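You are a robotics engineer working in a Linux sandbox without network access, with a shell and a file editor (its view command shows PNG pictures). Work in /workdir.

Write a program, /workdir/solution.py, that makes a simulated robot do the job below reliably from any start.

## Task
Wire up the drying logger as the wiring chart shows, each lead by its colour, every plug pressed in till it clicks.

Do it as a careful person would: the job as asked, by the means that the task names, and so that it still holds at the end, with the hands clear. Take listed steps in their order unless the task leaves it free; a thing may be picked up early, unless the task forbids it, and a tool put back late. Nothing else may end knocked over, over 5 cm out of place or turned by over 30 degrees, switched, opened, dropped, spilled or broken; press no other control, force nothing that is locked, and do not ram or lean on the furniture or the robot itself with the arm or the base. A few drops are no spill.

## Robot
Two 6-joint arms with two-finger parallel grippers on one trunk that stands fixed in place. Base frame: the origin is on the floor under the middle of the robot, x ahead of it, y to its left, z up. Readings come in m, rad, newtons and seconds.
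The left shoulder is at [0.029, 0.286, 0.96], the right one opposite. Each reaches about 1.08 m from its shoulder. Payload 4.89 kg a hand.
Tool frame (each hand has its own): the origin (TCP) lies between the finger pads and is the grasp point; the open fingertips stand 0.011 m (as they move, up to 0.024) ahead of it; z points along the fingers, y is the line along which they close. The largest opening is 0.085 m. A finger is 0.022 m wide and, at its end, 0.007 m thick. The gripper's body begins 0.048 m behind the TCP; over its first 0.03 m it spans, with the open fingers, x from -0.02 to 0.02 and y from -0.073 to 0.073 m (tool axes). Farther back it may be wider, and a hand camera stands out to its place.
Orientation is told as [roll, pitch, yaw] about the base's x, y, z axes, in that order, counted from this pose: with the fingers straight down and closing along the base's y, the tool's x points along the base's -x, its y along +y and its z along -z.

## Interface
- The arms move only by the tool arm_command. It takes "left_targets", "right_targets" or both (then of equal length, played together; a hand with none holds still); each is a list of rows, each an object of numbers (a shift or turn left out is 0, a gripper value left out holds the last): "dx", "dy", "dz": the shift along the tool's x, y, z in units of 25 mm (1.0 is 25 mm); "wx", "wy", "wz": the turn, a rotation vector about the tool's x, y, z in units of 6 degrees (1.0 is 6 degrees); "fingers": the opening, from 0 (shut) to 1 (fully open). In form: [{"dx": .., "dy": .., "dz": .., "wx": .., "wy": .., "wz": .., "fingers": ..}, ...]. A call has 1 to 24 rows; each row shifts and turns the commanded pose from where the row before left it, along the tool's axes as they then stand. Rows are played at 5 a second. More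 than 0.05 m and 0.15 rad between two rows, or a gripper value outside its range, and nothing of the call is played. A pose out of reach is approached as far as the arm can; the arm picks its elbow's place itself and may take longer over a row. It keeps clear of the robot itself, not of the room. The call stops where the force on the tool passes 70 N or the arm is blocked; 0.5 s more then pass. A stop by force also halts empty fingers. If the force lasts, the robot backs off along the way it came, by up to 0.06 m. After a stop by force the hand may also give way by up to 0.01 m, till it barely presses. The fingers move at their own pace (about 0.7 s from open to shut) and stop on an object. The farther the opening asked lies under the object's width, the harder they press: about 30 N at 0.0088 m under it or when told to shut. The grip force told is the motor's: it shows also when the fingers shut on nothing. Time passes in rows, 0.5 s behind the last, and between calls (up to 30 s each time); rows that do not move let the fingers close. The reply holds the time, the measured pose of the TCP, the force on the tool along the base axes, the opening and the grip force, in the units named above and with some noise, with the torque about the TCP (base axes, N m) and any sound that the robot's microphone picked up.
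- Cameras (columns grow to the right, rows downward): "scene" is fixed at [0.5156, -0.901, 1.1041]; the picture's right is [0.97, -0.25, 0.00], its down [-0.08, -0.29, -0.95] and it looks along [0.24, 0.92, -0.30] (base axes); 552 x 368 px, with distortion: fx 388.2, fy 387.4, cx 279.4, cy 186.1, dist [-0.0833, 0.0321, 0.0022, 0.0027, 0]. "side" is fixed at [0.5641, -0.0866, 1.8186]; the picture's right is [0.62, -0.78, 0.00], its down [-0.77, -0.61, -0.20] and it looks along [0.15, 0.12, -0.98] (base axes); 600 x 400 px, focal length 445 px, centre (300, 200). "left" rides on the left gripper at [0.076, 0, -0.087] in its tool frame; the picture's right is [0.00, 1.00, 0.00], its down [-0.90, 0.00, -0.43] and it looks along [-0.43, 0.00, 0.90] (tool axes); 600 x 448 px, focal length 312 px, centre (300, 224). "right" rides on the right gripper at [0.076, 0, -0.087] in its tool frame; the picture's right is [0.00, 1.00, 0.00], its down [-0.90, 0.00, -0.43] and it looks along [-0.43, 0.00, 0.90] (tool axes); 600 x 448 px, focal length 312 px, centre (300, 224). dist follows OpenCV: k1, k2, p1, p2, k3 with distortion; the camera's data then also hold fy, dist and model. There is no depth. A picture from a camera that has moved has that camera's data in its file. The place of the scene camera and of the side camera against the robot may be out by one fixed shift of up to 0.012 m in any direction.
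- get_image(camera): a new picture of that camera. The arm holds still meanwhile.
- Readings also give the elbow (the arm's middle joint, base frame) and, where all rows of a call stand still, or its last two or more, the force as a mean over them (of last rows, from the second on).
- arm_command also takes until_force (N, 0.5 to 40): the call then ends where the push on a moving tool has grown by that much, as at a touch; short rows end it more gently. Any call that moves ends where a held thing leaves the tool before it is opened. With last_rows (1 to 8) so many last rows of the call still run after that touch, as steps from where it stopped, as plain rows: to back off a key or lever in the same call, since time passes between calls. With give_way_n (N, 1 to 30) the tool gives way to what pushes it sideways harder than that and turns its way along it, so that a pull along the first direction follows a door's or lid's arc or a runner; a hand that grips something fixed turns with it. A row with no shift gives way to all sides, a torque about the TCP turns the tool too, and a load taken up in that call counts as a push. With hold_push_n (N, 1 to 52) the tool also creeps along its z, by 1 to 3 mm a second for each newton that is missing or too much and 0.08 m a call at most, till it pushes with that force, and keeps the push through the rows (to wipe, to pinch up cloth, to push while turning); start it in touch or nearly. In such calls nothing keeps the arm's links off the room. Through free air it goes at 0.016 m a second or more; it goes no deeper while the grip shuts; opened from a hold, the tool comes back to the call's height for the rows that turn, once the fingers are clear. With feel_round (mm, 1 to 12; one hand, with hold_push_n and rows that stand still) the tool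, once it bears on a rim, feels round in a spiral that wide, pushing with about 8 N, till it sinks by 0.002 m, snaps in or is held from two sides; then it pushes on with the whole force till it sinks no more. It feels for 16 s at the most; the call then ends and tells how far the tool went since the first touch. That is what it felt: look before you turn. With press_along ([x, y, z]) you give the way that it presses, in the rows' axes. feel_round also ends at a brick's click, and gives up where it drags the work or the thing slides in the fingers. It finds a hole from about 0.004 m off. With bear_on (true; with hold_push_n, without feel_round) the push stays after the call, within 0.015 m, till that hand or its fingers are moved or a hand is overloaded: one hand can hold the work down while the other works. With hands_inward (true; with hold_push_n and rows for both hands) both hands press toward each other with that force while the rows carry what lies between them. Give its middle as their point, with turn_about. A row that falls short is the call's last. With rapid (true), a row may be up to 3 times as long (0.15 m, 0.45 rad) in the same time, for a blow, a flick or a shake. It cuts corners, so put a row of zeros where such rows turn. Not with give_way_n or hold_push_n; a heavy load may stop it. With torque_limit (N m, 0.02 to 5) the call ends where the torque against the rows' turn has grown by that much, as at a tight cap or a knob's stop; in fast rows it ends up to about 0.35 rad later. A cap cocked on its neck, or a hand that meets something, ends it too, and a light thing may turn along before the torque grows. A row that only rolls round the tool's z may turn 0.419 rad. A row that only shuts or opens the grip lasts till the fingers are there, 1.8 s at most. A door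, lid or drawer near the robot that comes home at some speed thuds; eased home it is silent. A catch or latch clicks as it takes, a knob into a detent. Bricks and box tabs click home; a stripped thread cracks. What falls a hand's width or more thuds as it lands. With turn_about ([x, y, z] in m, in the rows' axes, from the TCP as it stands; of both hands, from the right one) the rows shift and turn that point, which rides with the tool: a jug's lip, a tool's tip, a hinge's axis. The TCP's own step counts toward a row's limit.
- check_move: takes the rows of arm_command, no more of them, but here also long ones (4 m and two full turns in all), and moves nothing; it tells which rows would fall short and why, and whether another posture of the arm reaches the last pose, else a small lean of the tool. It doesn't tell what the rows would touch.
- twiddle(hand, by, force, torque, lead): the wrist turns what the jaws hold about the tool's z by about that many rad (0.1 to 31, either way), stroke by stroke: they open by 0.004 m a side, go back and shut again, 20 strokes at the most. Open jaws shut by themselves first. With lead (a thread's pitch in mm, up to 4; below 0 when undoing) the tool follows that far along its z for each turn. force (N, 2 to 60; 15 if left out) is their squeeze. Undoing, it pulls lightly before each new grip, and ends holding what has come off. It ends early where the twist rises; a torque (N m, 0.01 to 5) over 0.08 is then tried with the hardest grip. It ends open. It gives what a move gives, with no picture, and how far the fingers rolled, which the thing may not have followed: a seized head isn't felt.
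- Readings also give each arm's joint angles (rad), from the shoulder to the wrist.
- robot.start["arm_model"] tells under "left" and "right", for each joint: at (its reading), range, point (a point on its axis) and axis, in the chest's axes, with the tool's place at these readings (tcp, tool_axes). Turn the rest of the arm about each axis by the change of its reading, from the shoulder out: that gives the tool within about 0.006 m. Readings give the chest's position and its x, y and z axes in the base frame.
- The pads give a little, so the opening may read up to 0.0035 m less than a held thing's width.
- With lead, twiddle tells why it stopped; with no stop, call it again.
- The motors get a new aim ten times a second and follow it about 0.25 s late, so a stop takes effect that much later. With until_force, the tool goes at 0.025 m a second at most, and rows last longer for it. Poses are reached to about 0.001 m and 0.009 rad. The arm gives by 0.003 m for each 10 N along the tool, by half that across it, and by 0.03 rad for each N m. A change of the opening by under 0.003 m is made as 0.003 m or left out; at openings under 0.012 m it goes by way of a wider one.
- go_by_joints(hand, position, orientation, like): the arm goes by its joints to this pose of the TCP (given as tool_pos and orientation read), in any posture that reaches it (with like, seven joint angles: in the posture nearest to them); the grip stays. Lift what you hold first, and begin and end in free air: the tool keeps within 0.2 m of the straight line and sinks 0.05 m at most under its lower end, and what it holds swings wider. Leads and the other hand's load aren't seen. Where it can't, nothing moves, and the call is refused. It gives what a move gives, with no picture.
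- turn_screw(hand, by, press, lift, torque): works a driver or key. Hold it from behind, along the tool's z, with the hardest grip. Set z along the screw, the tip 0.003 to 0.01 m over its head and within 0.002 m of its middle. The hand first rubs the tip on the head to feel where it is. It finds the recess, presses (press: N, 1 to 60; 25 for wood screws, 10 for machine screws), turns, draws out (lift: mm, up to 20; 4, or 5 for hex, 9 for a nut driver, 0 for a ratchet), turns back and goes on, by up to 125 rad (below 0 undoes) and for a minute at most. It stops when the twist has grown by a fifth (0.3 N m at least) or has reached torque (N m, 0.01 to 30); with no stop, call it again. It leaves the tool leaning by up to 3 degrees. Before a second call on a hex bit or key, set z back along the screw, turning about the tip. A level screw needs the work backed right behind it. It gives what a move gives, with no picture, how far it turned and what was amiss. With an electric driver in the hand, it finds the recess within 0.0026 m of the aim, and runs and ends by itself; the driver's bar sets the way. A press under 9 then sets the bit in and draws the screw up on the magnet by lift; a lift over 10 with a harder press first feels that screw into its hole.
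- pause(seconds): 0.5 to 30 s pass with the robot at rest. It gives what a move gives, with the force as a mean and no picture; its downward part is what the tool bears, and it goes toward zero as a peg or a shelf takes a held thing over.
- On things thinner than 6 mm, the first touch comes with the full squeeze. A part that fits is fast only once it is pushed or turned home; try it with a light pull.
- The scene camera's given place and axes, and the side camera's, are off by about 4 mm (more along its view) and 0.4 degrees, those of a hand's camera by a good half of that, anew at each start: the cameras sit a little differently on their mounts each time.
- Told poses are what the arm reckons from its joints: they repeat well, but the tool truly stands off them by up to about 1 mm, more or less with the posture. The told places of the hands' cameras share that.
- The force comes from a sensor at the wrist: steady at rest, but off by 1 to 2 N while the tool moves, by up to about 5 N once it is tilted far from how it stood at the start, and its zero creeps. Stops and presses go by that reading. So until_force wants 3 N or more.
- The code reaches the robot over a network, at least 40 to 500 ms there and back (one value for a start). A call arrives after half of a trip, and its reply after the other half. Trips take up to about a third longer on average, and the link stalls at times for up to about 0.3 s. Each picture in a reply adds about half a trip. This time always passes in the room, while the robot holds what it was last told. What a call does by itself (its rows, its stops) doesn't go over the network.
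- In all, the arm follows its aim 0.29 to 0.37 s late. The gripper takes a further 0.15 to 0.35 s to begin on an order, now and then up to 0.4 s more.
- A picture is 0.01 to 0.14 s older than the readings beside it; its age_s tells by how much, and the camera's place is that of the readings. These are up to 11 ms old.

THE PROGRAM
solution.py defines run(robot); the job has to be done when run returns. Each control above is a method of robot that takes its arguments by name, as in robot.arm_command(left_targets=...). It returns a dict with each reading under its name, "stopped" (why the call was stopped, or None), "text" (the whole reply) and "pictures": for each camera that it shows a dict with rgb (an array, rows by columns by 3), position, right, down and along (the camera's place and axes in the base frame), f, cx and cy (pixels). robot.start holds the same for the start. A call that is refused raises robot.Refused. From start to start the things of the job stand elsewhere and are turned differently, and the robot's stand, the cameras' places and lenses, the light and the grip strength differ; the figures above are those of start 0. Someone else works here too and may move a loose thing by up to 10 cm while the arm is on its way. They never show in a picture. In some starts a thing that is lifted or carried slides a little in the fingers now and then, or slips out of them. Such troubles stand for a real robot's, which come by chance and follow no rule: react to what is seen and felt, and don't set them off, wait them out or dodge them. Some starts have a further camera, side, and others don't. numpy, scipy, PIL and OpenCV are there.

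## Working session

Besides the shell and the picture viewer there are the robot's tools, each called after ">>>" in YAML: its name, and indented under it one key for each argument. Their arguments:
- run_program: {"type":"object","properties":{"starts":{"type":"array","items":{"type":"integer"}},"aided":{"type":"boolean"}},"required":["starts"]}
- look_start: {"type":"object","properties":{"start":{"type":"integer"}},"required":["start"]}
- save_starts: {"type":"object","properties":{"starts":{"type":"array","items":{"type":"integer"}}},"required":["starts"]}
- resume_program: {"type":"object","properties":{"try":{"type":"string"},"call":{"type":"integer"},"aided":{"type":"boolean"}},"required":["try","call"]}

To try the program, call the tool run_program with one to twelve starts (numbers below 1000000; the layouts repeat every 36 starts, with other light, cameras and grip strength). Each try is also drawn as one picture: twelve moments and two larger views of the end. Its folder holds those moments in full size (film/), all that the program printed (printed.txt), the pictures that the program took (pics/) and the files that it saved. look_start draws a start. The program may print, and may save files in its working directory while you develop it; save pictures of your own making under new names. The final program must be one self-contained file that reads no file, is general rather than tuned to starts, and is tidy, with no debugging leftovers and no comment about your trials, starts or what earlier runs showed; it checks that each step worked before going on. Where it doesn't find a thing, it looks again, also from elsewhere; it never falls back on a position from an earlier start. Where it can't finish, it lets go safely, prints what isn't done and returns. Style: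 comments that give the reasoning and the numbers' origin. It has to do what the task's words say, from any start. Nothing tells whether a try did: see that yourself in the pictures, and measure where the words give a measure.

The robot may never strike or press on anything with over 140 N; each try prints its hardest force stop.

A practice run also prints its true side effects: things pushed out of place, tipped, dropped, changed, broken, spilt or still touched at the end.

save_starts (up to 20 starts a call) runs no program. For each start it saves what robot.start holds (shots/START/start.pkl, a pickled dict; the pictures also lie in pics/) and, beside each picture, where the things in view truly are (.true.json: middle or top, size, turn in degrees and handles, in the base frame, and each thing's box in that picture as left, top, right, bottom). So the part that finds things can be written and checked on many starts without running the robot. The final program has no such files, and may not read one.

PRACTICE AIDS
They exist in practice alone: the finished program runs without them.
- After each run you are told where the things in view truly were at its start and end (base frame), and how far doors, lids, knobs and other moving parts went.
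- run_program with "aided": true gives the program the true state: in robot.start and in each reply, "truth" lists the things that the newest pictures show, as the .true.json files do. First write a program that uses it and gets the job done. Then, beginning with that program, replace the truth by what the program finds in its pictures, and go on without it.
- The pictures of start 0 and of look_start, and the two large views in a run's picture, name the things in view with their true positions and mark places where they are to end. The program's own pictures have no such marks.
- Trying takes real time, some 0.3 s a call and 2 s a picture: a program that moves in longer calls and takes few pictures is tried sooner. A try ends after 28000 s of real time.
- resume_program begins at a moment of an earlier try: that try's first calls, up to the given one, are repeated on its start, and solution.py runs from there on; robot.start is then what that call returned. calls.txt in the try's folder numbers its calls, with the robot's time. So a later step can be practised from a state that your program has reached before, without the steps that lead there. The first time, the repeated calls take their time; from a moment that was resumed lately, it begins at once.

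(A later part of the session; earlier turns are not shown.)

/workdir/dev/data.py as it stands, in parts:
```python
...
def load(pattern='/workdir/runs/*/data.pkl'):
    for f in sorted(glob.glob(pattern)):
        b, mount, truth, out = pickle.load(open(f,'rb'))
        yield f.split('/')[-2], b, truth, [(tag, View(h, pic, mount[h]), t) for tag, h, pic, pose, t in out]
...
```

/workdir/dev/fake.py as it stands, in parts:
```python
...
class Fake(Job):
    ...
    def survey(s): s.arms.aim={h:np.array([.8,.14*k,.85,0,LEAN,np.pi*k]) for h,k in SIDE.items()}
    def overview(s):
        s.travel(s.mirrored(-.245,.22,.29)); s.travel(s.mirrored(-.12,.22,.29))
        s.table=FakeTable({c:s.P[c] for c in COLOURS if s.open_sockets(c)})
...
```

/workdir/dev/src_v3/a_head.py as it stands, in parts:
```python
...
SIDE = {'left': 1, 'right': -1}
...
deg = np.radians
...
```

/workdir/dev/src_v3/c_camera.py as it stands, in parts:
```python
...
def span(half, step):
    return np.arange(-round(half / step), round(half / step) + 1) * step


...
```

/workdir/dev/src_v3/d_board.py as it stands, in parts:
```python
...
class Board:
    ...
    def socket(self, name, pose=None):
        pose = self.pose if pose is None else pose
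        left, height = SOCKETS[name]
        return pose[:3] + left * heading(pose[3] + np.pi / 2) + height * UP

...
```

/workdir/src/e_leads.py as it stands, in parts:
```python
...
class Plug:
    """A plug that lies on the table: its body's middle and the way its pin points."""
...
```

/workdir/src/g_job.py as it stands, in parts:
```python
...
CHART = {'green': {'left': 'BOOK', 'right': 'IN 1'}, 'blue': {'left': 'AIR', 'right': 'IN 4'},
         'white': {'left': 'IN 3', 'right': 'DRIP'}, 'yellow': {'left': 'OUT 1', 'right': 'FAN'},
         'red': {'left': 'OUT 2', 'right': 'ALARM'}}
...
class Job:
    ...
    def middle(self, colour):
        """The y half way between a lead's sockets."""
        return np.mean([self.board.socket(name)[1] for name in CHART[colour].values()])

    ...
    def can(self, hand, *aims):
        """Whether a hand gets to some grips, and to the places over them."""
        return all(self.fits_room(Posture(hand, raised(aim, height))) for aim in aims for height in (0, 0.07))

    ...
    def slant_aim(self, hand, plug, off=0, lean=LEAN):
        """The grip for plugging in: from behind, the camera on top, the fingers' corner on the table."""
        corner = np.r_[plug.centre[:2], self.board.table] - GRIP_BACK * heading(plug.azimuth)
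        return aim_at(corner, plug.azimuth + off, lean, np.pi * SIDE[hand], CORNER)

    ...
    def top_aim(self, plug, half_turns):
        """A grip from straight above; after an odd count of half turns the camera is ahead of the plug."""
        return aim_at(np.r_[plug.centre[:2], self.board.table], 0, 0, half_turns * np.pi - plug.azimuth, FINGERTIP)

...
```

```bash
cd /workdir && cat src/c_camera.py src/d_board.py src/e_leads.py
```

```text
# ---------------------------------------------------------------- pictures

class View:
    """One picture of a hand camera. `mount` is the camera's misfit: shift and turn in its axes."""

    def __init__(self, hand, picture, mount):
        self.hand, self.mount = hand, mount
        self.rgb = picture['rgb'].astype(np.float32)
        self.told_place = np.array(picture['position'])
        self.told_axes = np.c_[picture['right'], picture['down'], picture['along']]
        self.focal, self.centre = picture['f'], np.array([picture['cx'], picture['cy']]) - 0.5

    def frame(self, mount=None):
        mount = self.mount if mount is None else mount
        return self.told_place + self.told_axes @ mount[:3], self.told_axes @ turn(mount[3:], 1)

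    def project(self, points, mount=None):
        place, axes = self.frame(mount)
        local = (points - place) @ axes
        return self.centre + self.focal * local[..., :2] / np.maximum(local[..., 2:], 1e-3)

    def sample(self, points, image=None):
        """The picture's values at a grid of points in space, and where they are in view."""
        pixels = self.project(points).astype(np.float32)
        image = self.rgb if image is None else image
        values = cv2.remap(image, pixels[..., 0], pixels[..., 1], cv2.INTER_LINEAR,
                           borderMode=cv2.BORDER_REPLICATE)
        inside = ((pixels > 1) & (pixels < np.array(image.shape[1::-1]) - 2)).all(axis=-1)
        return values, inside

    def behind_hand(self, points):
        """Where the own gripper hides points; its outline at PICK_OPENING, read off a picture."""
        across, down = np.moveaxis((self.project(points) - self.centre) / self.focal, -1, 0)
        return down > np.interp(np.abs(across), [0.19, 0.27, 0.55, 1.1], [0.06, 0.25, 0.26, 0.78])


def grid(origin, rows, columns, down=(1., 0., 0.), across=(0., 1., 0.)):
    return (np.asarray(origin) + np.multiply.outer(rows, down)[:, None]
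            + np.multiply.outer(columns, across)[None])


def span(half, step):
    return np.arange(-round(half / step), round(half / step) + 1) * step


def peak(scores):
    """Row and column of the highest score, to a fraction of a cell, and that score."""
    cell = np.array(np.unravel_index(scores.argmax(), scores.shape))
    fine = cell.astype(float)
    for axis, step in enumerate(np.eye(2, dtype=int)):
        if 0 < cell[axis] < scores.shape[axis] - 1:
            before, at, after = (scores[tuple(cell + k * step)] for k in (-1, 0, 1))
            fine[axis] += 0.5 * (before - after) / min(before - 2 * at + after, -1e-9)
    return fine, scores.max()


# ---------------------------------------------------------------- the board

# The labelled sockets, measured on the board: metres to the left of the logger's middle, and
# the height of the housing's top over the table.
SOCKETS = {'BOOK': (0.31, 0.0455), 'AIR': (0.195, 0.0455), 'IN 1': (0.095, 0.0495),
           'IN 2': (0.057, 0.0495), 'IN 3': (0.019, 0.0495), 'IN 4': (-0.019, 0.0495),
           'OUT 1': (-0.057, 0.0495), 'OUT 2': (-0.095, 0.0495), 'DRIP': (-0.18, 0.0455),
           'FAN': (-0.275, 0.0455), 'ALARM': (-0.37, 0.0455)}
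TABLE_GUESS = 0.74  # a common table height; the fit to the rings corrects it


def ring_scores(view, points, step):
    """How much each grid point looks like a socket: a 4 mm hole in a brighter 10 mm ring."""
    grey, inside = view.sample(points, view.rgb.mean(axis=2))
    radius = np.hypot(*np.meshgrid(span(0.004, step), span(0.004, step)))
    disc = (radius <= 0.0038).astype(np.float32)
    ring = np.clip((radius - 0.0012) / 0.0014, 0, 1).astype(np.float32)
    ring = (ring - np.average(ring, weights=disc)) * disc
    grey -= grey.mean()
    spread = cv2.filter2D(grey ** 2, -1, disc) - cv2.filter2D(grey, -1, disc) ** 2 / disc.sum()
    # The added 3 grey levels keep mere grain from scoring.
    scores = cv2.filter2D(grey, -1, ring / np.linalg.norm(ring)) / np.sqrt(spread + 9 * disc.sum())
    return scores * cv2.erode(inside.astype(np.uint8), disc.astype(np.uint8), borderValue=0)


def find_ring(view, place, reach):
    """The socket within reach of a place, at that place's height, or None."""
    way = place - view.frame()[0]
    if way[2] > -0.28 * np.linalg.norm(way):  # too flat a view to show a ring
        return None
    step = 0.00025
    offsets = span(reach + 0.004, step)
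    cell, score = peak(ring_scores(view, grid(place, offsets, offsets), step))
    shift = offsets[0] + cell * step
    # The score is a correlation, near 1 for a ring; lettering and edges stay under 0.88.
    return place + np.r_[shift, 0] if score > 0.88 and np.abs(shift).max() < reach - step else None


class Board:
    """The row of sockets and the hand cameras' misfits, fitted together to all rings seen."""

    def __init__(self):
        self.pose = None  # x, y of the logger's middle socket line, table height, turn
        self.mount = {hand: np.zeros(6) for hand in SIDE}
        self.sightings = []

    def socket(self, name, pose=None):
        pose = self.pose if pose is None else pose
        left, height = SOCKETS[name]
        return pose[:3] + left * heading(pose[3] + np.pi / 2) + height * UP

    def locate(self, views):
        """Slides the row over the pictures till most sockets fall on rings; gives the share that does."""
        step, xs, ys = 0.001, np.arange(0.72, 1.04, 0.001), np.arange(-0.62, 0.62, 0.001)
        points = grid([0, 0, TABLE_GUESS + 0.048], xs, ys)
        rings = np.max([ring_scores(view, points, step) for view in views], axis=0)
        # Widened by the cameras' error, so that both hands' pictures agree.
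        rings = cv2.GaussianBlur(cv2.dilate(np.clip((rings - 0.6) / 0.4, 0, 1), np.ones((7, 7))), (0, 0), 1.5)
        best = 0
        for angle in deg(np.arange(-15, 15.1, 0.4)):
            total = sum(np.roll(rings, -np.round(left * heading(angle + np.pi / 2)[:2] / step).astype(int), (0, 1))
                        for left, _ in SOCKETS.values())
            cell, score = peak(total)
            if score > best:
                best, self.pose = score, np.r_[[xs[0], ys[0]] + cell * step, TABLE_GUESS, angle]
        return best / len(SOCKETS)

    def add(self, view, reach):
        """Notes the rings that a picture shows within reach of the sockets' supposed places."""
        for name in SOCKETS:
            ring = find_ring(view, self.socket(name), reach)
            if ring is not None:
                self.sightings.append((view, name, view.project(ring)))

    def fit(self):
        """A ring is read to 0.4 pixels; a hand camera sits about 2 mm and 0.25 degrees off its told place."""
        prior = np.tile([0.002] * 3 + [0.004] * 3, 2)

        def misfit(x):
            mounts = dict(zip(SIDE, x[4:].reshape(2, 6)))
            errors = [view.project(self.socket(name, x[:4]), mounts[view.hand]) - pixel
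                      for view, name, pixel in self.sightings]
            return np.r_[np.ravel(errors) / 0.4, x[4:] / prior]

        start = np.r_[self.pose, self.mount['left'], self.mount['right']]
        x = least_squares(misfit, start, loss='soft_l1', x_scale=0.001).x
        self.pose = x[:4]
        self.mount['left'][:], self.mount['right'][:] = x[4:].reshape(2, 6)

    @property
    def table(self):
        return self.pose[2]


# ---------------------------------------------------------------- the leads on the table

COLOURS = ('blue', 'green', 'white', 'red', 'yellow')
# A plug, measured in pictures: a six-sided body 28 mm long and 13 mm wide that lies with its axis
# 6 mm over the table, a 14 mm pin ahead of it and a boot behind. The cord is 5 mm thick.
AXIS_HEIGHT = 0.006
TIP = 0.028  # from the body's middle
CELL = 0.001
MAP_DEPTH = 0.385  # up to the sockets, from 0.1 m before the table's edge, where a loop may hang over
EDGE_ROW = 100
ON_TOP = 0.25  # a cord shows at least this share of its plugs' colour where nothing lies on it


class Plug:
    """A plug that lies on the table: its body's middle and the way its pin points."""

    def __init__(self, colour, centre, azimuth):
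        self.colour, self.centre, self.azimuth = colour, np.array(centre), azimuth

    def turned(self, angle):
        return Plug(self.colour, self.centre, self.azimuth + angle)

    def points(self, along, across):
        return grid(self.centre, along, across, heading(self.azimuth), heading(self.azimuth + np.pi / 2))

    def offset(self, place):
        """How far a place lies ahead of the plug and to its left."""
        return ((place - self.centre) @ turn(UP, self.azimuth))[:2]


def tints(rgb):
    """How far a colour leans toward each lead's, in grey levels."""
    red, green, blue = np.moveaxis(np.float32(rgb), -1, 0)
    yellow = np.maximum(np.minimum(red, green) - blue, 0)
    return {'blue': np.maximum(blue - np.maximum(red, green), 0),
            'green': np.maximum(green - np.maximum(red, blue), 0),
            'white': np.minimum(np.minimum(red, green), blue) - 0.5 * yellow,
            'red': red - 1.3 * np.maximum(green, blue),  # the factor cancels most of the table's red
            'yellow': yellow}


def disc(width):
    return cv2.getStructuringElement(cv2.MORPH_ELLIPSE, (width, width))


class Table:
    """The table up to the board, seen from above, and the leads on it and over its front edge."""

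    def __init__(self, views, board, colours):
        self.corner = board.pose[:3] + [-MAP_DEPTH, -0.62, AXIS_HEIGHT]
        points = grid(self.corner, np.arange(0, MAP_DEPTH, CELL), np.arange(0, 1.2, CELL))
        before_board = (points - board.pose[:3]) @ heading(board.pose[3]) < -0.037
        self.seen_from = np.full(points.shape[:2], np.inf)  # each cell is taken from its nearest view
        self.maps = {colour: np.zeros(points.shape[:2], np.float32) for colour in COLOURS}
        for view in views:
            rgb, seen = view.sample(points)
            distance = np.linalg.norm(points - view.frame()[0], axis=-1)
            seen &= before_board & ~view.behind_hand(points) & (distance < 0.6)
            if not seen.any():
                continue
            # A median over 5 cm holds the bare table's colour and its glare, but no lead.
            rgb[~seen] = np.median(rgb[seen], axis=0)
            bare = cv2.medianBlur(rgb.astype(np.uint8), 51)
            here, ground, level = tints(rgb), tints(bare), bare.mean(axis=2) + 10
            level[:EDGE_ROW + 25] = level[EDGE_ROW + 25]  # over the floor the light is as on the table's edge
            seen &= distance < self.seen_from
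            self.seen_from[seen] = distance[seen]
            for colour in COLOURS:
                self.maps[colour][seen] = (np.maximum(here[colour] - ground[colour], 0) / level)[seen]
        self.plugs = {colour: self.find_plugs(colour) for colour in colours}
        # Each cell goes to the lead that shows most in it, measured against that lead's plugs.
        self.shares = {colour: self.maps[colour] / min([p.level for p in self.plugs.get(colour, [])], default=0.9)
                       for colour in COLOURS}
        most = np.max(list(self.shares.values()), axis=0).clip(min=0.4)
        self.masks = {colour: cv2.morphologyEx(np.uint8(share >= most), cv2.MORPH_OPEN, disc(3))  # drops scratches
                      for colour, share in self.shares.items()}

    def at(self, image, points, order=1):
        cells = np.moveaxis((points[..., :2] - self.corner[:2]) / CELL, -1, 0)
        return ndimage.map_coordinates(np.float32(image), cells, order=order)

    def find_plugs(self, colour):
        """Up to two plugs of a colour: blobs too thick for a cord, then judged by their shape."""
        thick = cv2.GaussianBlur(cv2.morphologyEx(self.maps[colour], cv2.MORPH_OPEN, disc(7)), (0, 0), 4)
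        thick[:EDGE_ROW] = 0
        found = []
        for _ in range(8):
            cell = np.unravel_index(thick.argmax(), thick.shape)
            if thick[cell] < 0.1:
                break
            cv2.circle(thick, (int(cell[1]), int(cell[0])), 13, 0, -1)
            plug = Plug(colour, self.corner + np.r_[cell, 0] * CELL, 0)
            self.fit(plug, span(0.01, 0.002), deg(np.arange(0, 360, 10)))
            self.fit(plug, span(0.003, 0.0005), deg(np.arange(-8, 9, 2)))
            found.append(plug)
        kept = []
        for plug in sorted(found, key=lambda plug: -plug.score):
            same = any((np.abs(other.offset(plug.centre)) < [0.035, 0.009]).all() for other in kept)
            faint = plug.level < max([0.2] + [0.4 * other.level for other in kept])
            if plug.score > 0.35 * plug.level and not same and not faint:
                kept.append(plug)
        return kept[:2]

    def fit(self, plug, shifts, turns):
        """Moves a plug to where its body and boot are filled and their surroundings are not."""
        poses = np.array(list(itertools.product(shifts, shifts, turns))) + np.r_[plug.centre[:2], plug.azimuth]

        def mean(along, across):  # in mm from the body's middle
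            spots = np.add.outer(along, 1j * np.array(across)).ravel() / 1000
            places = (poses[:, 0] + 1j * poses[:, 1])[:, None] + np.exp(1j * poses[:, 2:]) * spots
            return self.at(self.maps[plug.colour], np.dstack([places.real, places.imag])).mean(axis=1)

        body = np.array([mean(np.linspace(2, 14, 5) * u, [3.5 * v, 5 * v]) for u in (-1, 1) for v in (-1, 1)])
        boot = mean([-18, -21, -24, -27], [-1, 1])
        flanks = np.array([mean(np.linspace(-12, 12, 5), [8 * v, 10 * v]) for v in (-1, 1)])
        ends = (mean([16, 18, 20], [-4.5, 4.5]) + mean([-17, -19, -22, -26], [-6, 6])) / 2
        best = (body.mean(axis=0) + 0.3 * boot - 0.5 * flanks.mean(axis=0) - 0.5 * ends).argmax()
        plug.centre[:2], plug.azimuth = poses[best, :2], wrap(poses[best, 2])
        plug.level = body[:, best].mean()
        plug.score = min(body[:, best].min(), 1.5 * boot[best]) - (flanks[:, best].min() + ends[best]) / 2

    def refine(self, plug, view):
        """Centres a plug on its outline in one close view."""
        lengthwise = span(0.022, 0.0005), [-0.0052, -0.0046, 0.0046, 0.0052]  # beside pin and boot
        crosswise = span(0.009, 0.001), span(0.0095, 0.0005)
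        for spots, angle in [(lengthwise, 0), (crosswise, np.pi / 2)] * 2:
            points, way = plug.points(*spots), heading(plug.azimuth + angle)
            filled = np.clip((self.at(self.maps[plug.colour], points) / plug.level - 0.25) / 0.3, 1e-9, 1)
            plug.centre += way * np.average((points - plug.centre) @ way, weights=filled)
        # The outline's ends are those of the body's top, which a slanting view shifts.
        ray, way = plug.centre - view.frame()[0], heading(plug.azimuth)
        plug.centre += way * 0.003 * (ray @ way) / ray[2]

    def meetings(self, farther_than):
        """Where two loose leads touch that were seen only from afar, front first."""
        count = np.zeros(self.seen_from.shape, np.uint8)
        for colour in self.plugs:
            parts = ndimage.label(self.masks[colour])[0]
            large = np.bincount(parts.ravel())[parts] > 200  # square millimetres; not a pin or a speck
            count += cv2.dilate(self.masks[colour] & large, disc(7))
        return self.corner[:2] + np.argwhere((count > 1) & (self.seen_from > farther_than)) * CELL

    def uppermost(self, colour):
        """Where no other loose cord lies on a lead."""
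        others = np.max([share for other, share in self.shares.items() if other != colour], axis=0)
        on_top = np.uint8(self.shares[colour] - 0.4 * others > ON_TOP)  # blur lets a covered cord shine through
        for plug in self.plugs[colour]:  # glare may bleach a plug's top
            cv2.circle(on_top, self.cell(plug.centre)[::-1], 8, 1, -1)
        # A wired cord only hangs in the way, and a plug slides off a cord that is lifted.
        harmless = np.zeros_like(on_top)
        for other in set(COLOURS) - {colour}:
            if other not in self.plugs:
                harmless |= cv2.dilate(self.masks[other], disc(7))
            for plug in self.plugs.get(other, []):
                ends = [self.cell(plug.centre + along * heading(plug.azimuth))[::-1] for along in (-0.01, 0.02)]
                cv2.line(harmless, *ends, 1, 19)
        return on_top | harmless & cv2.dilate(on_top, disc(31))

    def cell(self, place):
        return tuple(np.clip((place - self.corner)[:2] / CELL, 0, np.array(self.maps['red'].shape) - 1).astype(int).tolist())

    def is_free(self, colour):
        """Whether no other lead lies on a lead between its plugs."""
        parts = ndimage.label(self.uppermost(colour), np.ones((3, 3)))[0]
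        first, second = (parts[self.cell(plug.centre)] for plug in self.plugs[colour])
        return first == second

    def leg(self, plug):
        """The places along a cord from its plug up to where it passes under another lead."""
        on_top = self.uppermost(plug.colour)
        reached = np.zeros_like(on_top)
        reached[self.cell(plug.centre)] = 1
        places = [plug.centre]
        while True:
            front = cv2.dilate(reached, np.ones((3, 3))) & on_top & ~reached
            if not front.any():
                return np.array(places)
            places.append(self.corner + np.r_[np.argwhere(front).mean(axis=0), 0] * CELL)
            reached |= front

    def shows(self, colour, place):
        """Whether a lead passes within 6 mm of a place."""
        return self.at(self.masks[colour], grid(place, span(0.006, CELL), span(0.006, CELL))).any()

    def centroid(self, colour):
        return self.corner + np.r_[ndimage.center_of_mass(self.masks[colour]), 0] * CELL

    def crowding(self, plug, along, across=(-0.02, 0.02)):
        """Square millimetres of cords and other plugs beside a stretch of a plug."""
        across = np.arange(*across, CELL) + CELL / 2
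        points = plug.points(np.arange(*along, CELL), across)
        # Seen at a slant, the plug's own body may look up to 22 mm wide.
        return sum(self.at(mask, points)[:, np.abs(across) > (0.011 if colour == plug.colour else 0.005)].sum()
                   for colour, mask in self.masks.items())

    def clutter(self, plug, reach):
        """Square millimetres of other leads round a plug."""
        points = plug.points(span(reach + 0.005, CELL), span(reach, CELL))
        return sum(self.at(mask, points).sum() for colour, mask in self.masks.items() if colour != plug.colour)
```

```bash
cd /workdir && cat dev/t_askew.py dev/aided.py dev/fake.py dev/summ.py dev/x_stuck.py dev/x_off.py
```

```text
import sys; sys.argv=['x']; exec(open('/workdir/dev/fake.py').read().split("if __name__")[0])
import collections
rng=np.random.default_rng(0); bad=collections.Counter(); worst=(1,)
for n in (0,1,15):
  for c in COLOURS:
    for hand in SIDE:
        j=Fake(n,0); j.survey(); j.overview(); print(n,c,hand,j.free_places(c,[hand]),j.free_places(c,list(SIDE)) if hand=='left' and c=='red' else '')
        for k in range(6):
            j=Fake(n,0); j.survey(); j.overview()
            p=Plug(c,[rng.uniform(.66,.82),j.middle(c)+rng.uniform(-.15,.15),.746],rng.uniform(-3.14,3.14)); j.P[c][0]=p
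            act=j.single_out(hand,p)
            if act is None: print('  none',p); continue
            if act.func.__name__!='wire_askew': print('  ',act.func.__name__,p)
            act(); j.overview()
            for b in j.arms.bad: bad[b]+=1
            worst=min(worst,j.arms.worst+(n,c,hand))
    for hands in (['left'],['right'],['left','right']):
        j=Fake(n,0); j.survey(); j.overview()
        j.held={h:PIN*.03 for h in SIDE}; j.arms.w={h:.0128 for h in SIDE}; j.arms.aim={h:j.over(h,j.board.socket(CHART[c][h])+.03*UP) for h in SIDE}; j.held={}
        j.lay_down(c,hands); j.overview()
        for b in j.arms.bad: bad[b]+=1
        if j.arms.worst[0]<.012: print('gap',n,c,hands,j.arms.worst)
print(worst); [print(k,v) for k,v in bad.items()]

import pickle, traceback, time, copy
np.set_printoptions(precision=4, suppress=True, linewidth=250)
_LOG = open('log.txt', 'w')
def log(*a): print(*a, file=_LOG, flush=True)
Plug.__repr__ = lambda p: f'{p.colour[0]}({p.centre[0]:.4f},{p.centre[1]:.4f})@{np.degrees(p.azimuth):.0f}'
def as_plug(t): return Plug(t['name'][:-5], np.array(t['centre']) - 0.002 * heading(deg(t['yaw'] + 90)), wrap(deg(t['yaw'] + 90)))
class Spy:
    def __init__(self, robot): self.r = robot; self.n = 0; self.start = robot.start; self.Refused = robot.Refused; self.last = {}
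    def __getattr__(self, name):
        def f(**k):
            self.n += 1
            r = getattr(self.r, name)(**k)
            if name == 'get_image': self.last = r
            elif 'out of reach' in r['text']: log(f'   [{self.n}] REACH', [l for l in r['text'].split('\n') if 'out of reach' in l])
            elif (r['stopped'] and 'as was asked' not in r['stopped']) or r.get('heard') not in (None, 'snap'): log(f'   [{self.n}] {r.get("clock")} stopped', (r['stopped'] or '')[:110], 'heard', r.get('heard'), r['left_gripper_width'], r['right_gripper_width'])
            return r
        return f
class Dev(Job):
    records = []
    def __init__(self, robot):
        super().__init__(Spy(robot)); Dev.it = self
    def truth(self): return [t for t in self.robot.last.get('truth', []) if 'plug' in t['name']]
    def look(self, hand):
        v = super().look(hand)
        self.records.append((self.robot.n, hand, self.robot.last['pictures'][hand], self.arms.pose(hand), self.robot.last.get('truth'), dict(self.held)))
        for h in self.held:
            tip = self.arms.point(h, self.held[h]); axes = self.arms.pose(h)[1]
            way = axes @ np.array([.7071, 0, .7071])
            if self.truth():
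                t = min(self.truth(), key=lambda t: np.linalg.norm(t['centre'] - tip + 0.026 * way))
                d = t['centre'] - tip + 0.026 * way
                if h == hand: log(f'   [{self.robot.n}] inhand', h, 'along %.1f across %.1f side %.1f' % (1000 * d @ way, 1000 * d @ np.cross(axes[:, 1], way), 1000 * d @ axes[:, 1]), 'tilt', t['tilt'], t['yaw'])
        return v
    def sight(self, hand, plug, reach):
        p, table = super().sight(hand, plug, reach)
        e = ''
        if self.truth():
            t = min(self.truth(), key=lambda t: np.linalg.norm(t['centre'] - p.centre)); tilt = t['tilt']
            if abs(wrap(deg(t['yaw'] + 90) - p.azimuth)) > 2: t = dict(t, yaw=t['yaw'] + 180)
            t = as_plug(t)
            e = np.round(t.offset(p.centre) * 1000, 1), round(np.degrees(wrap(p.azimuth - t.azimuth))), tilt
        log(f'   [{self.robot.n}] sight', hand, p, 'crowd %.0f' % table.crowding(p, GRIPPED), 'score %.2f/%.2f' % (p.score / p.level, p.level), 'err', *e)
        return p, table
    def show(self, name):
        cam = 'side' if 'side' in self.robot.start['pictures'] else 'scene'
        r = self.robot.get_image(camera=cam)
        cv2.imwrite(f's{self.robot.n:03d}_{name}.png', r['pictures'][cam]['rgb'][..., ::-1])
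Job = Dev
_run = run
def run(robot):
    try:
        _run(robot)
    except Exception:
        log(traceback.format_exc()); print('CRASH')
    j = Dev.it
    log('plugged', len(j.plugged), len(j.clicked), j.tries, j.arms.reading['clock'])
    pickle.dump((j.board.pose, j.board.mount, j.records), open('records.pkl', 'wb'))
"""Kinematic stand-in: checks reach, room and arm gaps along all paths for all layouts."""
import glob, json, sys, pickle
for f in sorted(glob.glob('/workdir/src/*.py')): exec(open(f).read())
np.set_printoptions(precision=3, suppress=True, linewidth=200)
VERB='-v' in sys.argv
def log(*a):
    if VERB: print(*a)
Plug.__repr__ = lambda p: f'{p.colour[0]}({p.centre[0]:.3f},{p.centre[1]:.3f})@{np.degrees(p.azimuth):.0f}'
class FakeArms(Arms):
    def __init__(s, start, job):
        s.job=job; s.aim={h:np.r_[start[h+'_tool_pos'],0,0,0] for h in SIDE}; s.w={h:.085 for h in SIDE}; s.reading={'stopped':None,'clock':0,'left_grip_force':0,'right_grip_force':0}; s.worst=(1,''); s.bad=set(); s.rows=0; s.clicks=0
    def pose(s,h): return s.aim[h][:3].copy(), axes_of(s.aim[h])
    def force(s,h): return np.zeros(3)
    def opening(s,h): return s.w[h]
    def grip(s,hands,o):
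        for h in hands: s.w[h]=o or .0128
    def nudge(s,h,shift,*a,**k): s.clicks+=1; s.aim[h]=s.aim[h]+np.r_[np.array(shift)*(.44 if shift[2]>-.01 else .78),0,0,0]
    def go(s,*legs,pace=.04,**k):
        steps=[{h:within_roll(h,a) for h,a in st.items()} for st in s.path(legs)]; fr=sys._getframe(1); names=[]; s.rows+=len(s.path(legs,pace))+4
        while fr and len(names)<4: names.append(fr.f_code.co_name); fr=fr.f_back
        tag='<'.join(n for n in names if n!='move')
        for st in steps[1:]:
            P={h:Posture(h,st[h]) for h in SIDE}
            g=P['left'].gap(P['right'])
            if g<s.worst[0]: s.worst=(round(g,3),tag)
            for h in SIDE:
                if P[h].stretch>.805 or P[h].bend<.3 or abs(P[h].roll)>ROLL_LIMIT+1e-6: s.bad.add((tag,h,'reach' if P[h].stretch>.805 else 'bend' if P[h].bend<.3 else 'roll'))
                elif not s.job.fits_room(P[h]) and 'enter' not in tag and 'back_off' not in tag and 'press' not in tag and not ('carry' in tag and st[h][2]<.9): s.bad.add((tag,h,'room'))
        s.aim=steps[-1]; return True
class FakeTable:
    def __init__(s,plugs): s.plugs=plugs
    def is_free(s,c): return True
    def crowding(s,*a): return 0
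    def clutter(s,*a): return 0
    def shows(s,*a): return False
    def centroid(s,c): return np.mean([p.centre-0.1*heading(p.azimuth) for p in s.plugs[c]],0)
class R:
    n=0
    def pause(s,**k): pass
class Fake(Job):
    def __init__(s,n,jit):
        start=pickle.load(open(f'/workdir/shots/{n}/start.pkl','rb'))
        t=json.load(open(glob.glob(f'/workdir/shots/{n}/pics/*scene*.true.json')[0])); t=t if isinstance(t,list) else t.get('things',t)
        s.robot=R(); s.board=Board(); s.board.pose=np.array([.885,{0:-.03,15:-.08}.get(n,.02),.74,0]); s.arms=FakeArms(start,s)
        s.held, s.taken_at, s.entered, s.plugged = {}, {}, set(), set(); s.clicked=set(); s.free_force={h:np.zeros(3) for h in SIDE}; s.tries=dict.fromkeys(COLOURS,0); s.mishaps=dict.fromkeys(COLOURS,0); s.rng=np.random.default_rng(n+jit)
        s.P={}
        for c in COLOURS:
            d=np.r_[s.rng.uniform(-.05,0),s.rng.uniform(-.09,.09),0]*(jit>0)
            s.P[c]=[Plug(c,np.array(x['centre'])+d,wrap(deg(x['yaw']+90))) for x in t if x['name']==c+' plug']
            for p in s.P[c]: p.centre[0]=max(p.centre[0],.66)
        s.shifts=0; s.lay=0
    def survey(s): s.arms.aim={h:np.array([.8,.14*k,.85,0,LEAN,np.pi*k]) for h,k in SIDE.items()}
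    def overview(s):
        s.travel(s.mirrored(-.245,.22,.29)); s.travel(s.mirrored(-.12,.22,.29))
        s.table=FakeTable({c:s.P[c] for c in COLOURS if s.open_sockets(c)})
    def enter(s,hand,socket): s.move({hand:s.over(hand,socket-0.009*UP)})
    def shift(s,plug,goal):
        super().shift(plug,goal); plug.azimuth+=.37*wrap(goal.azimuth-plug.azimuth)+plug.offset(goal.centre)[1]/.3+s.rng.normal()*deg(8); plug.centre=goal.centre; s.shifts+=1
    def wire_askew(s,hand,plug,aim,goal):
        super().wire_askew(hand,plug,aim,goal); s.lay+=1; s.P[plug.colour]=[p for p in s.P[plug.colour] if p is not plug]
    def sight(s,hand,plug,reach):
        s.cur=plug.colour
        p=Plug(plug.colour,plug.centre,plug.azimuth)
        if OTHER[hand] in s.held:
            q=min(s.P[p.colour],key=lambda q:np.linalg.norm(q.centre-p.centre))
            p.azimuth=q.azimuth+(deg(85)*SIDE[hand]-q.azimuth)*(1-np.exp(-max(np.linalg.norm(s.arms.point(OTHER[hand],CORNER)-p.centre)-.06,0)/.16))
        return p, s.table
    def look(s,h): return None
    def spy(s,*a): pass
    def show(s,*a): pass
find_ring=lambda *a:None
if __name__=='__main__':
    jit=int(sys.argv[1]); ns=[int(a) for a in sys.argv[2:] if a!='-v'] or range(36)
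    import collections; bad=collections.Counter(); out=[]
    for n in ns:
        j=Fake(n,jit); j.do()
        for b in j.arms.bad: bad[b]+=1
        if j.arms.worst[0]<.012 or len(j.plugged)<10 or j.lay: print(n,'wired',len(j.plugged),'shifts',j.shifts,'lay',j.lay,'gap',j.arms.worst)
        out.append((j.shifts,j.arms.rows))
    print(np.mean(out,0)); [print(k,v) for k,v in bad.items()]
import re,glob,sys,numpy as np
allf=[]; offs=[]
for f in sorted([f for r in sys.argv[1:] for f in glob.glob(f'runs/{r}_start*/log.txt')], key=lambda f:int(re.findall(r'start(\d+)',f)[0])):
    L=open(f).read().splitlines(); out=[]; hand=None; pick={}
    for i,l in enumerate(L):
        w=l.split()
        if not w: continue
        if w[0]=='bear':
            if w[1]!=hand: hand,cur,done=w[1],[],False
            if not done:
                cur.append(float(w[3]))
                if 'snap' in l: out.append(max(cur)); done=True
        elif w[0]=='ring': hand=None
        elif w[0]=='pick': pick[w[1]]=(float(w[4]),float(L[i+1].split()[1]) if 'grip' in L[i+1] else np.nan)
        elif 'inhand' in l: offs.append((abs(pick[w[2]][0]),pick[w[2]][1]*1000,float(w[4]),float(w[6]),float(w[8]),float(w[10])))
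    allf+=out; T='\n'.join(L)
    print(re.findall(r'start(\d+)',f)[0],'steps',T.count('--- step'),'shift',len(re.findall('^shift',T,re.M)),'pull',T.count('pull free'),'trouble',T.count('TROUBLE'),'thud',T.count('thud'),'shoulder',T.count('SHOULDER'),'rock',T.count('rock'),'pushes',T.count(' push '),'click N %.0f..%.0f'%(min(out,default=0),max(out,default=0)),'end',L[-1][:14])
print('click force mean %.1f max %.1f'%(np.mean(allf),np.max(allf)))
if offs:
    A=np.array(offs); np.set_printoptions(precision=2,suppress=True)
    for name,m in (('off<=8',A[:,0]<=8),('off>8',A[:,0]>8)):
        if m.any(): print(name,m.sum(),'width,along,across,side,tilt min',np.nanmin(A[m,1:],0),'max',np.nanmax(A[m,1:],0))
def run(robot):
    j = Dev(robot)
    j.board.pose = np.array([0.8844, -0.0797, 0.7391, -0.0004])
    j.arms.aim = j.mirrored(-0.085, 0.14, 0.11, 0, 45, 180)
    print(robot.start['left_joint angles'], robot.start['right_joint angles'])
    real = j.robot.r.arm_command
    class R:
        Refused = robot.Refused
        def arm_command(self, **k):
            print('CHECK', robot.check_move(left_targets=k['left_targets'], right_targets=k['right_targets'])['text'][:1500])
            r = robot.arm_command(**k); print(len(k['left_targets']), 'rows', r['stopped'], r['text'][:1800]); return r
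    j.arms.robot = R()
    goals = j.mirrored(-0.165, 0.22, 0.29)
    j.travel(goals, fingers=PICK_OPENING)
    print(j.arms.distance(goals))

# experiment: always grip as far off the plug's line as is allowed
def _pick(self, hand, plug, table):
    plain = self.slant_grip
    sign = 1 if self.robot.n % 2 else -1
    def skew(hand, plug, slack=SLACK):
        for off in (16 * sign, -16 * sign):
            aim = self.slant_aim(hand, plug, deg(off))
            if self.can(hand, aim, raised(aim, 0.07)) and not self.held.get(OTHER[hand]) is not None: return aim
        return plain(hand, plug, slack)
    self.slant_grip = skew
    try: Dev.__mro__[1].pick(self, hand, plug, table)
    finally: del self.slant_grip
Dev.pick = _pick
```

```bash
cd /workdir && cat > /tmp/q.py <<'E'
import sys; sys.argv=['x']; exec(open('/workdir/dev/fake.py').read().split("if __name__")[0])
for n in (1,0,15):
  j=Fake(n,0); j.survey(); j.overview()
  for c,hand in (('red','left'),('yellow','left'),('green','right')):
    print(n,c,hand,'middle %.3f'%j.middle(c), 'socket', j.board.socket(CHART[c][hand])[:2])
    for ahead in (-.13,-.16,-.19,-.22):
        row=''
        for aside in span(.16,.02):
            r=[]
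            for az in deg(span(40,10)):
                p=Plug(c,[.885+ahead,j.middle(c)+aside,.746],az)
                r.append((j.can(hand,j.slant_aim(hand,p)),j.can(hand,j.top_aim(p,SIDE[hand]))))
            r=np.array(r); row+=' %d%d%d'%(r[:,0].sum(),r[:,1].sum(),r.all(1).sum())
        print('  ',ahead,row)
E
python /tmp/q.py
```

```text
1 red left middle -0.212 socket [ 0.885 -0.075]
   -0.13  100 200 300 400 400 400 500 500 600 600 700 777 777 777 777 666 666
   -0.16  200 300 400 400 500 600 500 600 600 777 777 777 777 777 777 777 666
   -0.19  300 400 400 500 600 600 700 700 777 777 777 777 777 777 777 777 777
   -0.22  400 400 500 600 600 700 787 888 888 787 777 777 777 777 777 777 777
1 yellow left middle -0.146 socket [ 0.885 -0.037]
   -0.13  400 500 400 500 500 600 700 700 777 777 777 777 666 666 666 666 666
   -0.16  500 500 600 600 600 700 777 777 777 777 777 777 676 666 666 666 666
   -0.19  500 600 700 700 787 777 777 777 777 777 777 777 777 676 666 666 666
   -0.22  600 600 700 888 888 888 777 777 777 777 777 777 777 777 666 666 666
1 green right middle 0.223 socket [0.885 0.115]
   -0.13  666 676 777 777 777 700 700 600 600 500 400 500 400 300 200 100 000
   -0.16  676 777 777 777 777 777 777 700 600 600 600 500 500 400 300 200 100
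   -0.19  777 777 777 777 777 777 777 777 787 700 700 600 500 500 400 300 200
   -0.22  777 777 777 777 777 777 777 787 888 888 700 700 600 500 500 400 300
0 red left middle -0.263 socket [ 0.885 -0.125]
   -0.13  000 000 000 100 200 300 400 500 400 500 600 600 700 700 777 777 777
   -0.16  000 000 100 200 300 400 500 500 600 600 600 700 777 777 777 777 777
   -0.19  000 100 200 300 400 500 500 600 700 700 787 777 777 777 777 777 777
   -0.22  100 200 300 400 500 500 600 700 700 888 888 787 777 777 777 777 777
0 yellow left middle -0.196 socket [ 0.885 -0.087]
   -0.13  200 300 300 400 400 500 500 600 600 700 777 777 777 777 676 666 666
   -0.16  300 400 400 500 600 600 600 600 777 777 777 777 777 777 777 666 666
   -0.19  400 400 500 600 600 700 700 787 777 777 777 777 777 777 777 777 666
   -0.22  400 500 600 600 700 700 888 888 787 777 777 777 777 777 777 777 777
0 green right middle 0.173 socket [0.885 0.065]
   -0.13  666 666 666 666 777 777 777 777 700 600 600 500 500 400 400 400 300
   -0.16  666 666 666 777 777 777 777 777 777 777 600 600 500 600 500 400 400
   -0.19  666 666 777 777 777 777 777 777 777 777 777 700 700 600 600 500 400
   -0.22  666 676 777 777 777 777 777 777 777 787 888 888 787 700 600 600 500
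15 red left middle -0.312 socket [ 0.885 -0.175]
   -0.13  000 000 000 000 000 100 200 300 400 400 400 500 500 600 600 700 777
   -0.16  000 000 000 000 100 200 300 400 400 500 600 500 600 600 777 777 777
   -0.19  000 000 000 100 200 300 400 400 500 600 600 700 700 777 777 777 777
   -0.22  000 000 100 200 300 400 400 500 600 600 700 787 888 888 787 777 777
15 yellow left middle -0.246 socket [ 0.885 -0.137]
   -0.13  000 000 100 200 300 400 500 400 500 500 600 700 700 777 777 777 777
   -0.16  000 100 200 300 400 500 500 600 600 600 700 777 777 777 777 777 777
   -0.19  100 200 300 400 500 500 600 700 700 787 777 777 777 777 777 777 777
   -0.22  200 300 400 500 500 600 600 700 888 888 888 777 777 777 777 777 777
15 green right middle 0.122 socket [0.885 0.015]
   -0.13  666 666 666 666 666 666 676 777 777 777 700 700 600 600 500 400 500
   -0.16  666 666 666 666 666 676 777 777 777 777 777 777 700 600 600 600 500
   -0.19  666 666 666 666 666 777 777 777 777 777 777 777 777 787 700 700 600
   -0.22  666 666 666 666 777 777 777 777 777 777 777 777 787 888 888 700 700
```

```bash
cd /workdir && python - <<'E'
import json,glob
t=json.load(open(glob.glob('shots/1/pics/*scene*.true.json')[0])); t=t if isinstance(t,list) else t.get('things',t)
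for x in t:
    if 'red' in x['name'] or 'plug' not in x['name']: print(str(x)[:400])
E
cat dev/v9.py; ls runs | tail -30
```

```text
{'name': 'green lead', 'centre': [0.684, 0.167, 0.743], 'corners': [[0.666, 0.23, 0.742], [0.614, 0.154, 0.742], [0.764, 0.116, 0.746], [0.779, 0.17, 0.746]], 'top_z': 0.746, 'box': [213, 200, 278, 217]}
{'name': 'blue lead', 'centre': [0.646, 0.314, 0.743], 'corners': [[0.739, 0.332, 0.746], [0.588, 0.35, 0.742], [0.603, 0.264, 0.742], [0.733, 0.277, 0.746]], 'top_z': 0.746, 'box': [193, 187, 251, 201]}
{'name': 'white lead', 'centre': [0.665, -0.053, 0.743], 'corners': [[0.637, 0.006, 0.742], [0.598, -0.078, 0.742], [0.752, -0.09, 0.746], [0.758, -0.034, 0.746]], 'top_z': 0.746, 'box': [221, 232, 301, 257]}
{'name': 'yellow lead', 'centre': [0.7, -0.351, 0.743], 'corners': [[0.791, -0.324, 0.746], [0.642, -0.31, 0.742], [0.644, -0.392, 0.742], [0.789, -0.38, 0.746]], 'top_z': 0.746, 'box': [278, 297, 391, 347]}
{'name': 'red lead', 'centre': [0.632, -0.187, 0.742], 'corners': [[0.719, -0.15, 0.746], [0.571, -0.154, 0.742], [0.581, -0.23, 0.742], [0.725, -0.205, 0.746]], 'top_z': 0.746, 'box': [214, 257, 308, 294]}
{'name': 'red plug', 'centre': [0.743, -0.147, 0.746], 'size': [0.013, 0.013, 0.052], 'yaw': -84.0, 'tilt': 90, 'foot_top_z': [0.74, 0.753], 'box': [294, 251, 319, 260]}
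{'name': 'red plug', 'centre': [0.749, -0.203, 0.746], 'size': [0.013, 0.013, 0.052], 'yaw': -84.0, 'tilt': 90, 'foot_top_z': [0.74, 0.753], 'box': [308, 263, 334, 273]}
"""Top maps (M=m: with masks; Z=y0,y1: zoom) of logged steps. usage: RUNglob:steps"""
import sys, os
args0=sys.argv[1:]; sys.argv=['x']
exec(open('/workdir/dev/t_decide.py').read().split("if __name__")[0])
COL={'blue':(255,80,0),'green':(0,200,0),'white':(255,255,255),'red':(0,0,255),'yellow':(0,220,255)}
def views_at(folder,k):
    pose,mount,rec=pickle.load(open(folder+'/records.pkl','rb')); L=open(folder+'/log.txt').read()
    n=[int(x) for x in re.findall(r'step at call (\d+)',L)][k]
    rs=[r for r in rec if r[0]<=n]; use=rs[-2:]
    while len(rs)>len(use)+1 and rs[-len(use)-1][0]>=use[0][0]-3 and abs(rs[-len(use)-1][3][0][2]-pose[2]-.29)<.005: use=rs[-len(use)-2:]
    return [View(r[1],r[2],mount[r[1]]) for r in use]
def top(j,views):
    pts=grid(j.table.corner,np.arange(0,0.38,CELL),np.arange(0,1.2,CELL)); img=np.zeros(pts.shape,np.uint8); near=np.full(pts.shape[:2],9.)
    for v in views:
        rgb,seen=v.sample(pts); d=np.linalg.norm(pts-v.frame()[0],axis=-1); seen&=~v.behind_hand(pts)&(d<near)
        img[seen]=np.clip(rgb[seen],0,255); near[seen]=d[seen]
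    return img[...,::-1]
rows=[]
for a in args0:
    f,ks=a.split(':')
    for folder in sorted(glob.glob('/workdir/runs/'+f)):
      for k in map(int,ks.split(',')):
        j=job_at(folder,k); vs=views_at(folder,k)
        img=np.ascontiguousarray(top(j,vs)[::-1,::-1][:,70:1130])
        if os.environ.get('M'):
            m=np.zeros((380,1200,3),np.uint8)
            for c in COLOURS: m[j.table.masks[c][:380]>0]=COL[c]
            img=np.ascontiguousarray(np.vstack([img,m[::-1,::-1][30:,70:1130]]))
        cv2.putText(img,f'{folder[-12:]} {k} covered '+' '.join(c for c in j.table.plugs if len(j.table.plugs[c])==2 and not j.table.is_free(c)),(5,20),0,0.5,(255,255,255)); rows.append(img)
if len(rows)>4 and len(rows)%2==0: out=np.hstack([np.vstack(rows[:len(rows)//2]),np.vstack(rows[len(rows)//2:])])
else: out=np.vstack(rows)
cv2.imwrite('/workdir/v/o.png',out)
020_start96
021_start75
021_start78
021_start84
021_start96
022_start121
022_start122
022_start123
022_start124
022_start125
022_start128
022_start129
022_start130
022_start131
022_start133
022_start135
022_start136
023_start123
024_start123
024_start124
024_start125
024_start139
024_start140
024_start141
024_start142
024_start41
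024_start48
024_start54
024_start55
024_start71
```

```bash
cd /workdir && ls runs/022_start125 runs/022_start125/film && tail -32 runs/022_start125/log.txt | cut -c1-220 && sed -n 352,368p runs/022_start125/calls.txt | cut -c1-200
```

```text
runs/022_start125:
calls.txt
film
film.png
log.txt
pics
printed.txt
records.pkl
s276_trouble.png
s363_trouble.png
solution.py

runs/022_start125/film:
00_0s.png
01_29s.png
02_70s.png
03_99s.png
04_127s.png
05_189s.png
06_243s.png
07_346s.png
08_430s.png
09_533s.png
10_737s.png
11_807s.png
plugs {'white': [w(0.7231,-0.0414)@-4, w(0.7071,0.0726)@32]} covered [] faults {'white': {'r': 0.0, 'l': 0.0}}
   [311] sight right w(0.7222,-0.0419)@-6 crowd 0 score 0.95/0.75 err
pick right w(0.7222,-0.0419)@-6 off 0 floor -0.1
  grip 0.0129 40.0
make room right [ 0.01 -0.03  0.    0.89  0.    0.7 ]
   [320] sight left w(0.7076,0.0710)@44 crowd 0 score 0.92/0.71 err
make room right [ 0.04 -0.02  0.    0.    0.    0.  ]
   [323] sight left w(0.7134,0.0670)@54 crowd 0 score 0.85/0.80 err
make room right [ 0.04 -0.04  0.    0.    0.    0.  ]
   [326] sight left w(0.7202,0.0619)@62 crowd 0 score 0.89/0.91 err
make room right [-0.   -0.1   0.   -0.26  0.    0.  ]
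   [329] sight left w(0.7229,0.0585)@66 crowd 0 score 0.92/1.00 err
pick left w(0.7229,0.0585)@66 off 0 floor 1.0
  grip 0.0129 39.0
ring right [-0.7 -0.   0. ]
ring left None
  push right 5 [-1.2  3.8 -1.7] 0.4 
  push right 5 [-0.1  0.1 -3.7] 0.7 
  push right 11 [ 0.1  0.1 -7.1] 4.2 
  push left 5 [0.6 3.9 0.1] -0.3 
  push left 5 [ 0.  -0.1 -1.3] -0.9 
  push left 11 [-0.3 -0.5 -8. ] 4.9 
  bear right 7.9 6.8 0.0129  [-1.5 -0.4]
  bear right 6.4 13.7 0.0129  [-2.8 -1.1]
  bear right 1.5 17.3 0.0129 snap [1.2 0.4]
  bear right 1.2 26.1 0.0129  [-0.9 -0.2]
  bear left 5.9 11.7 0.0129  [-1.6  0.1]
  bear left 1.8 14.7 0.0129 snap [-1.6  0.4]
  bear left 1.5 22.5 0.0129  [-2.3  1. ]
   [362] 796.8 stopped stopped in row 5 (right hand): the force on the tool passed its limit at 97 N (the readings are from after the heard None 0.0244 0.0244
TROUBLE white a move was stopped: stopped in row 5 (right hand): the force on the tool passed its limit at 97 N (the readings are from after the stop); the commanded pose is now the measured one
plugged 10 10 {'blue': 2, 'green': 2, 'white': 5, 'red': 2, 'yellow': 1} 806.7
352 778.9 s arm_command
353 780.4 s arm_command
354 782.0 s arm_command
355 783.6 s arm_command
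356 786.0 s arm_command
357 787.5 s arm_command
358 789.0 s arm_command
359 790.6 s arm_command
360 793.1 s arm_command
361 795.1 s arm_command
362 796.8 s arm_command
363 797.1 s get_image
364 800.3 s arm_command
365 800.6 s get_image
366 801.1 s get_image
367 806.7 s arm_command
```

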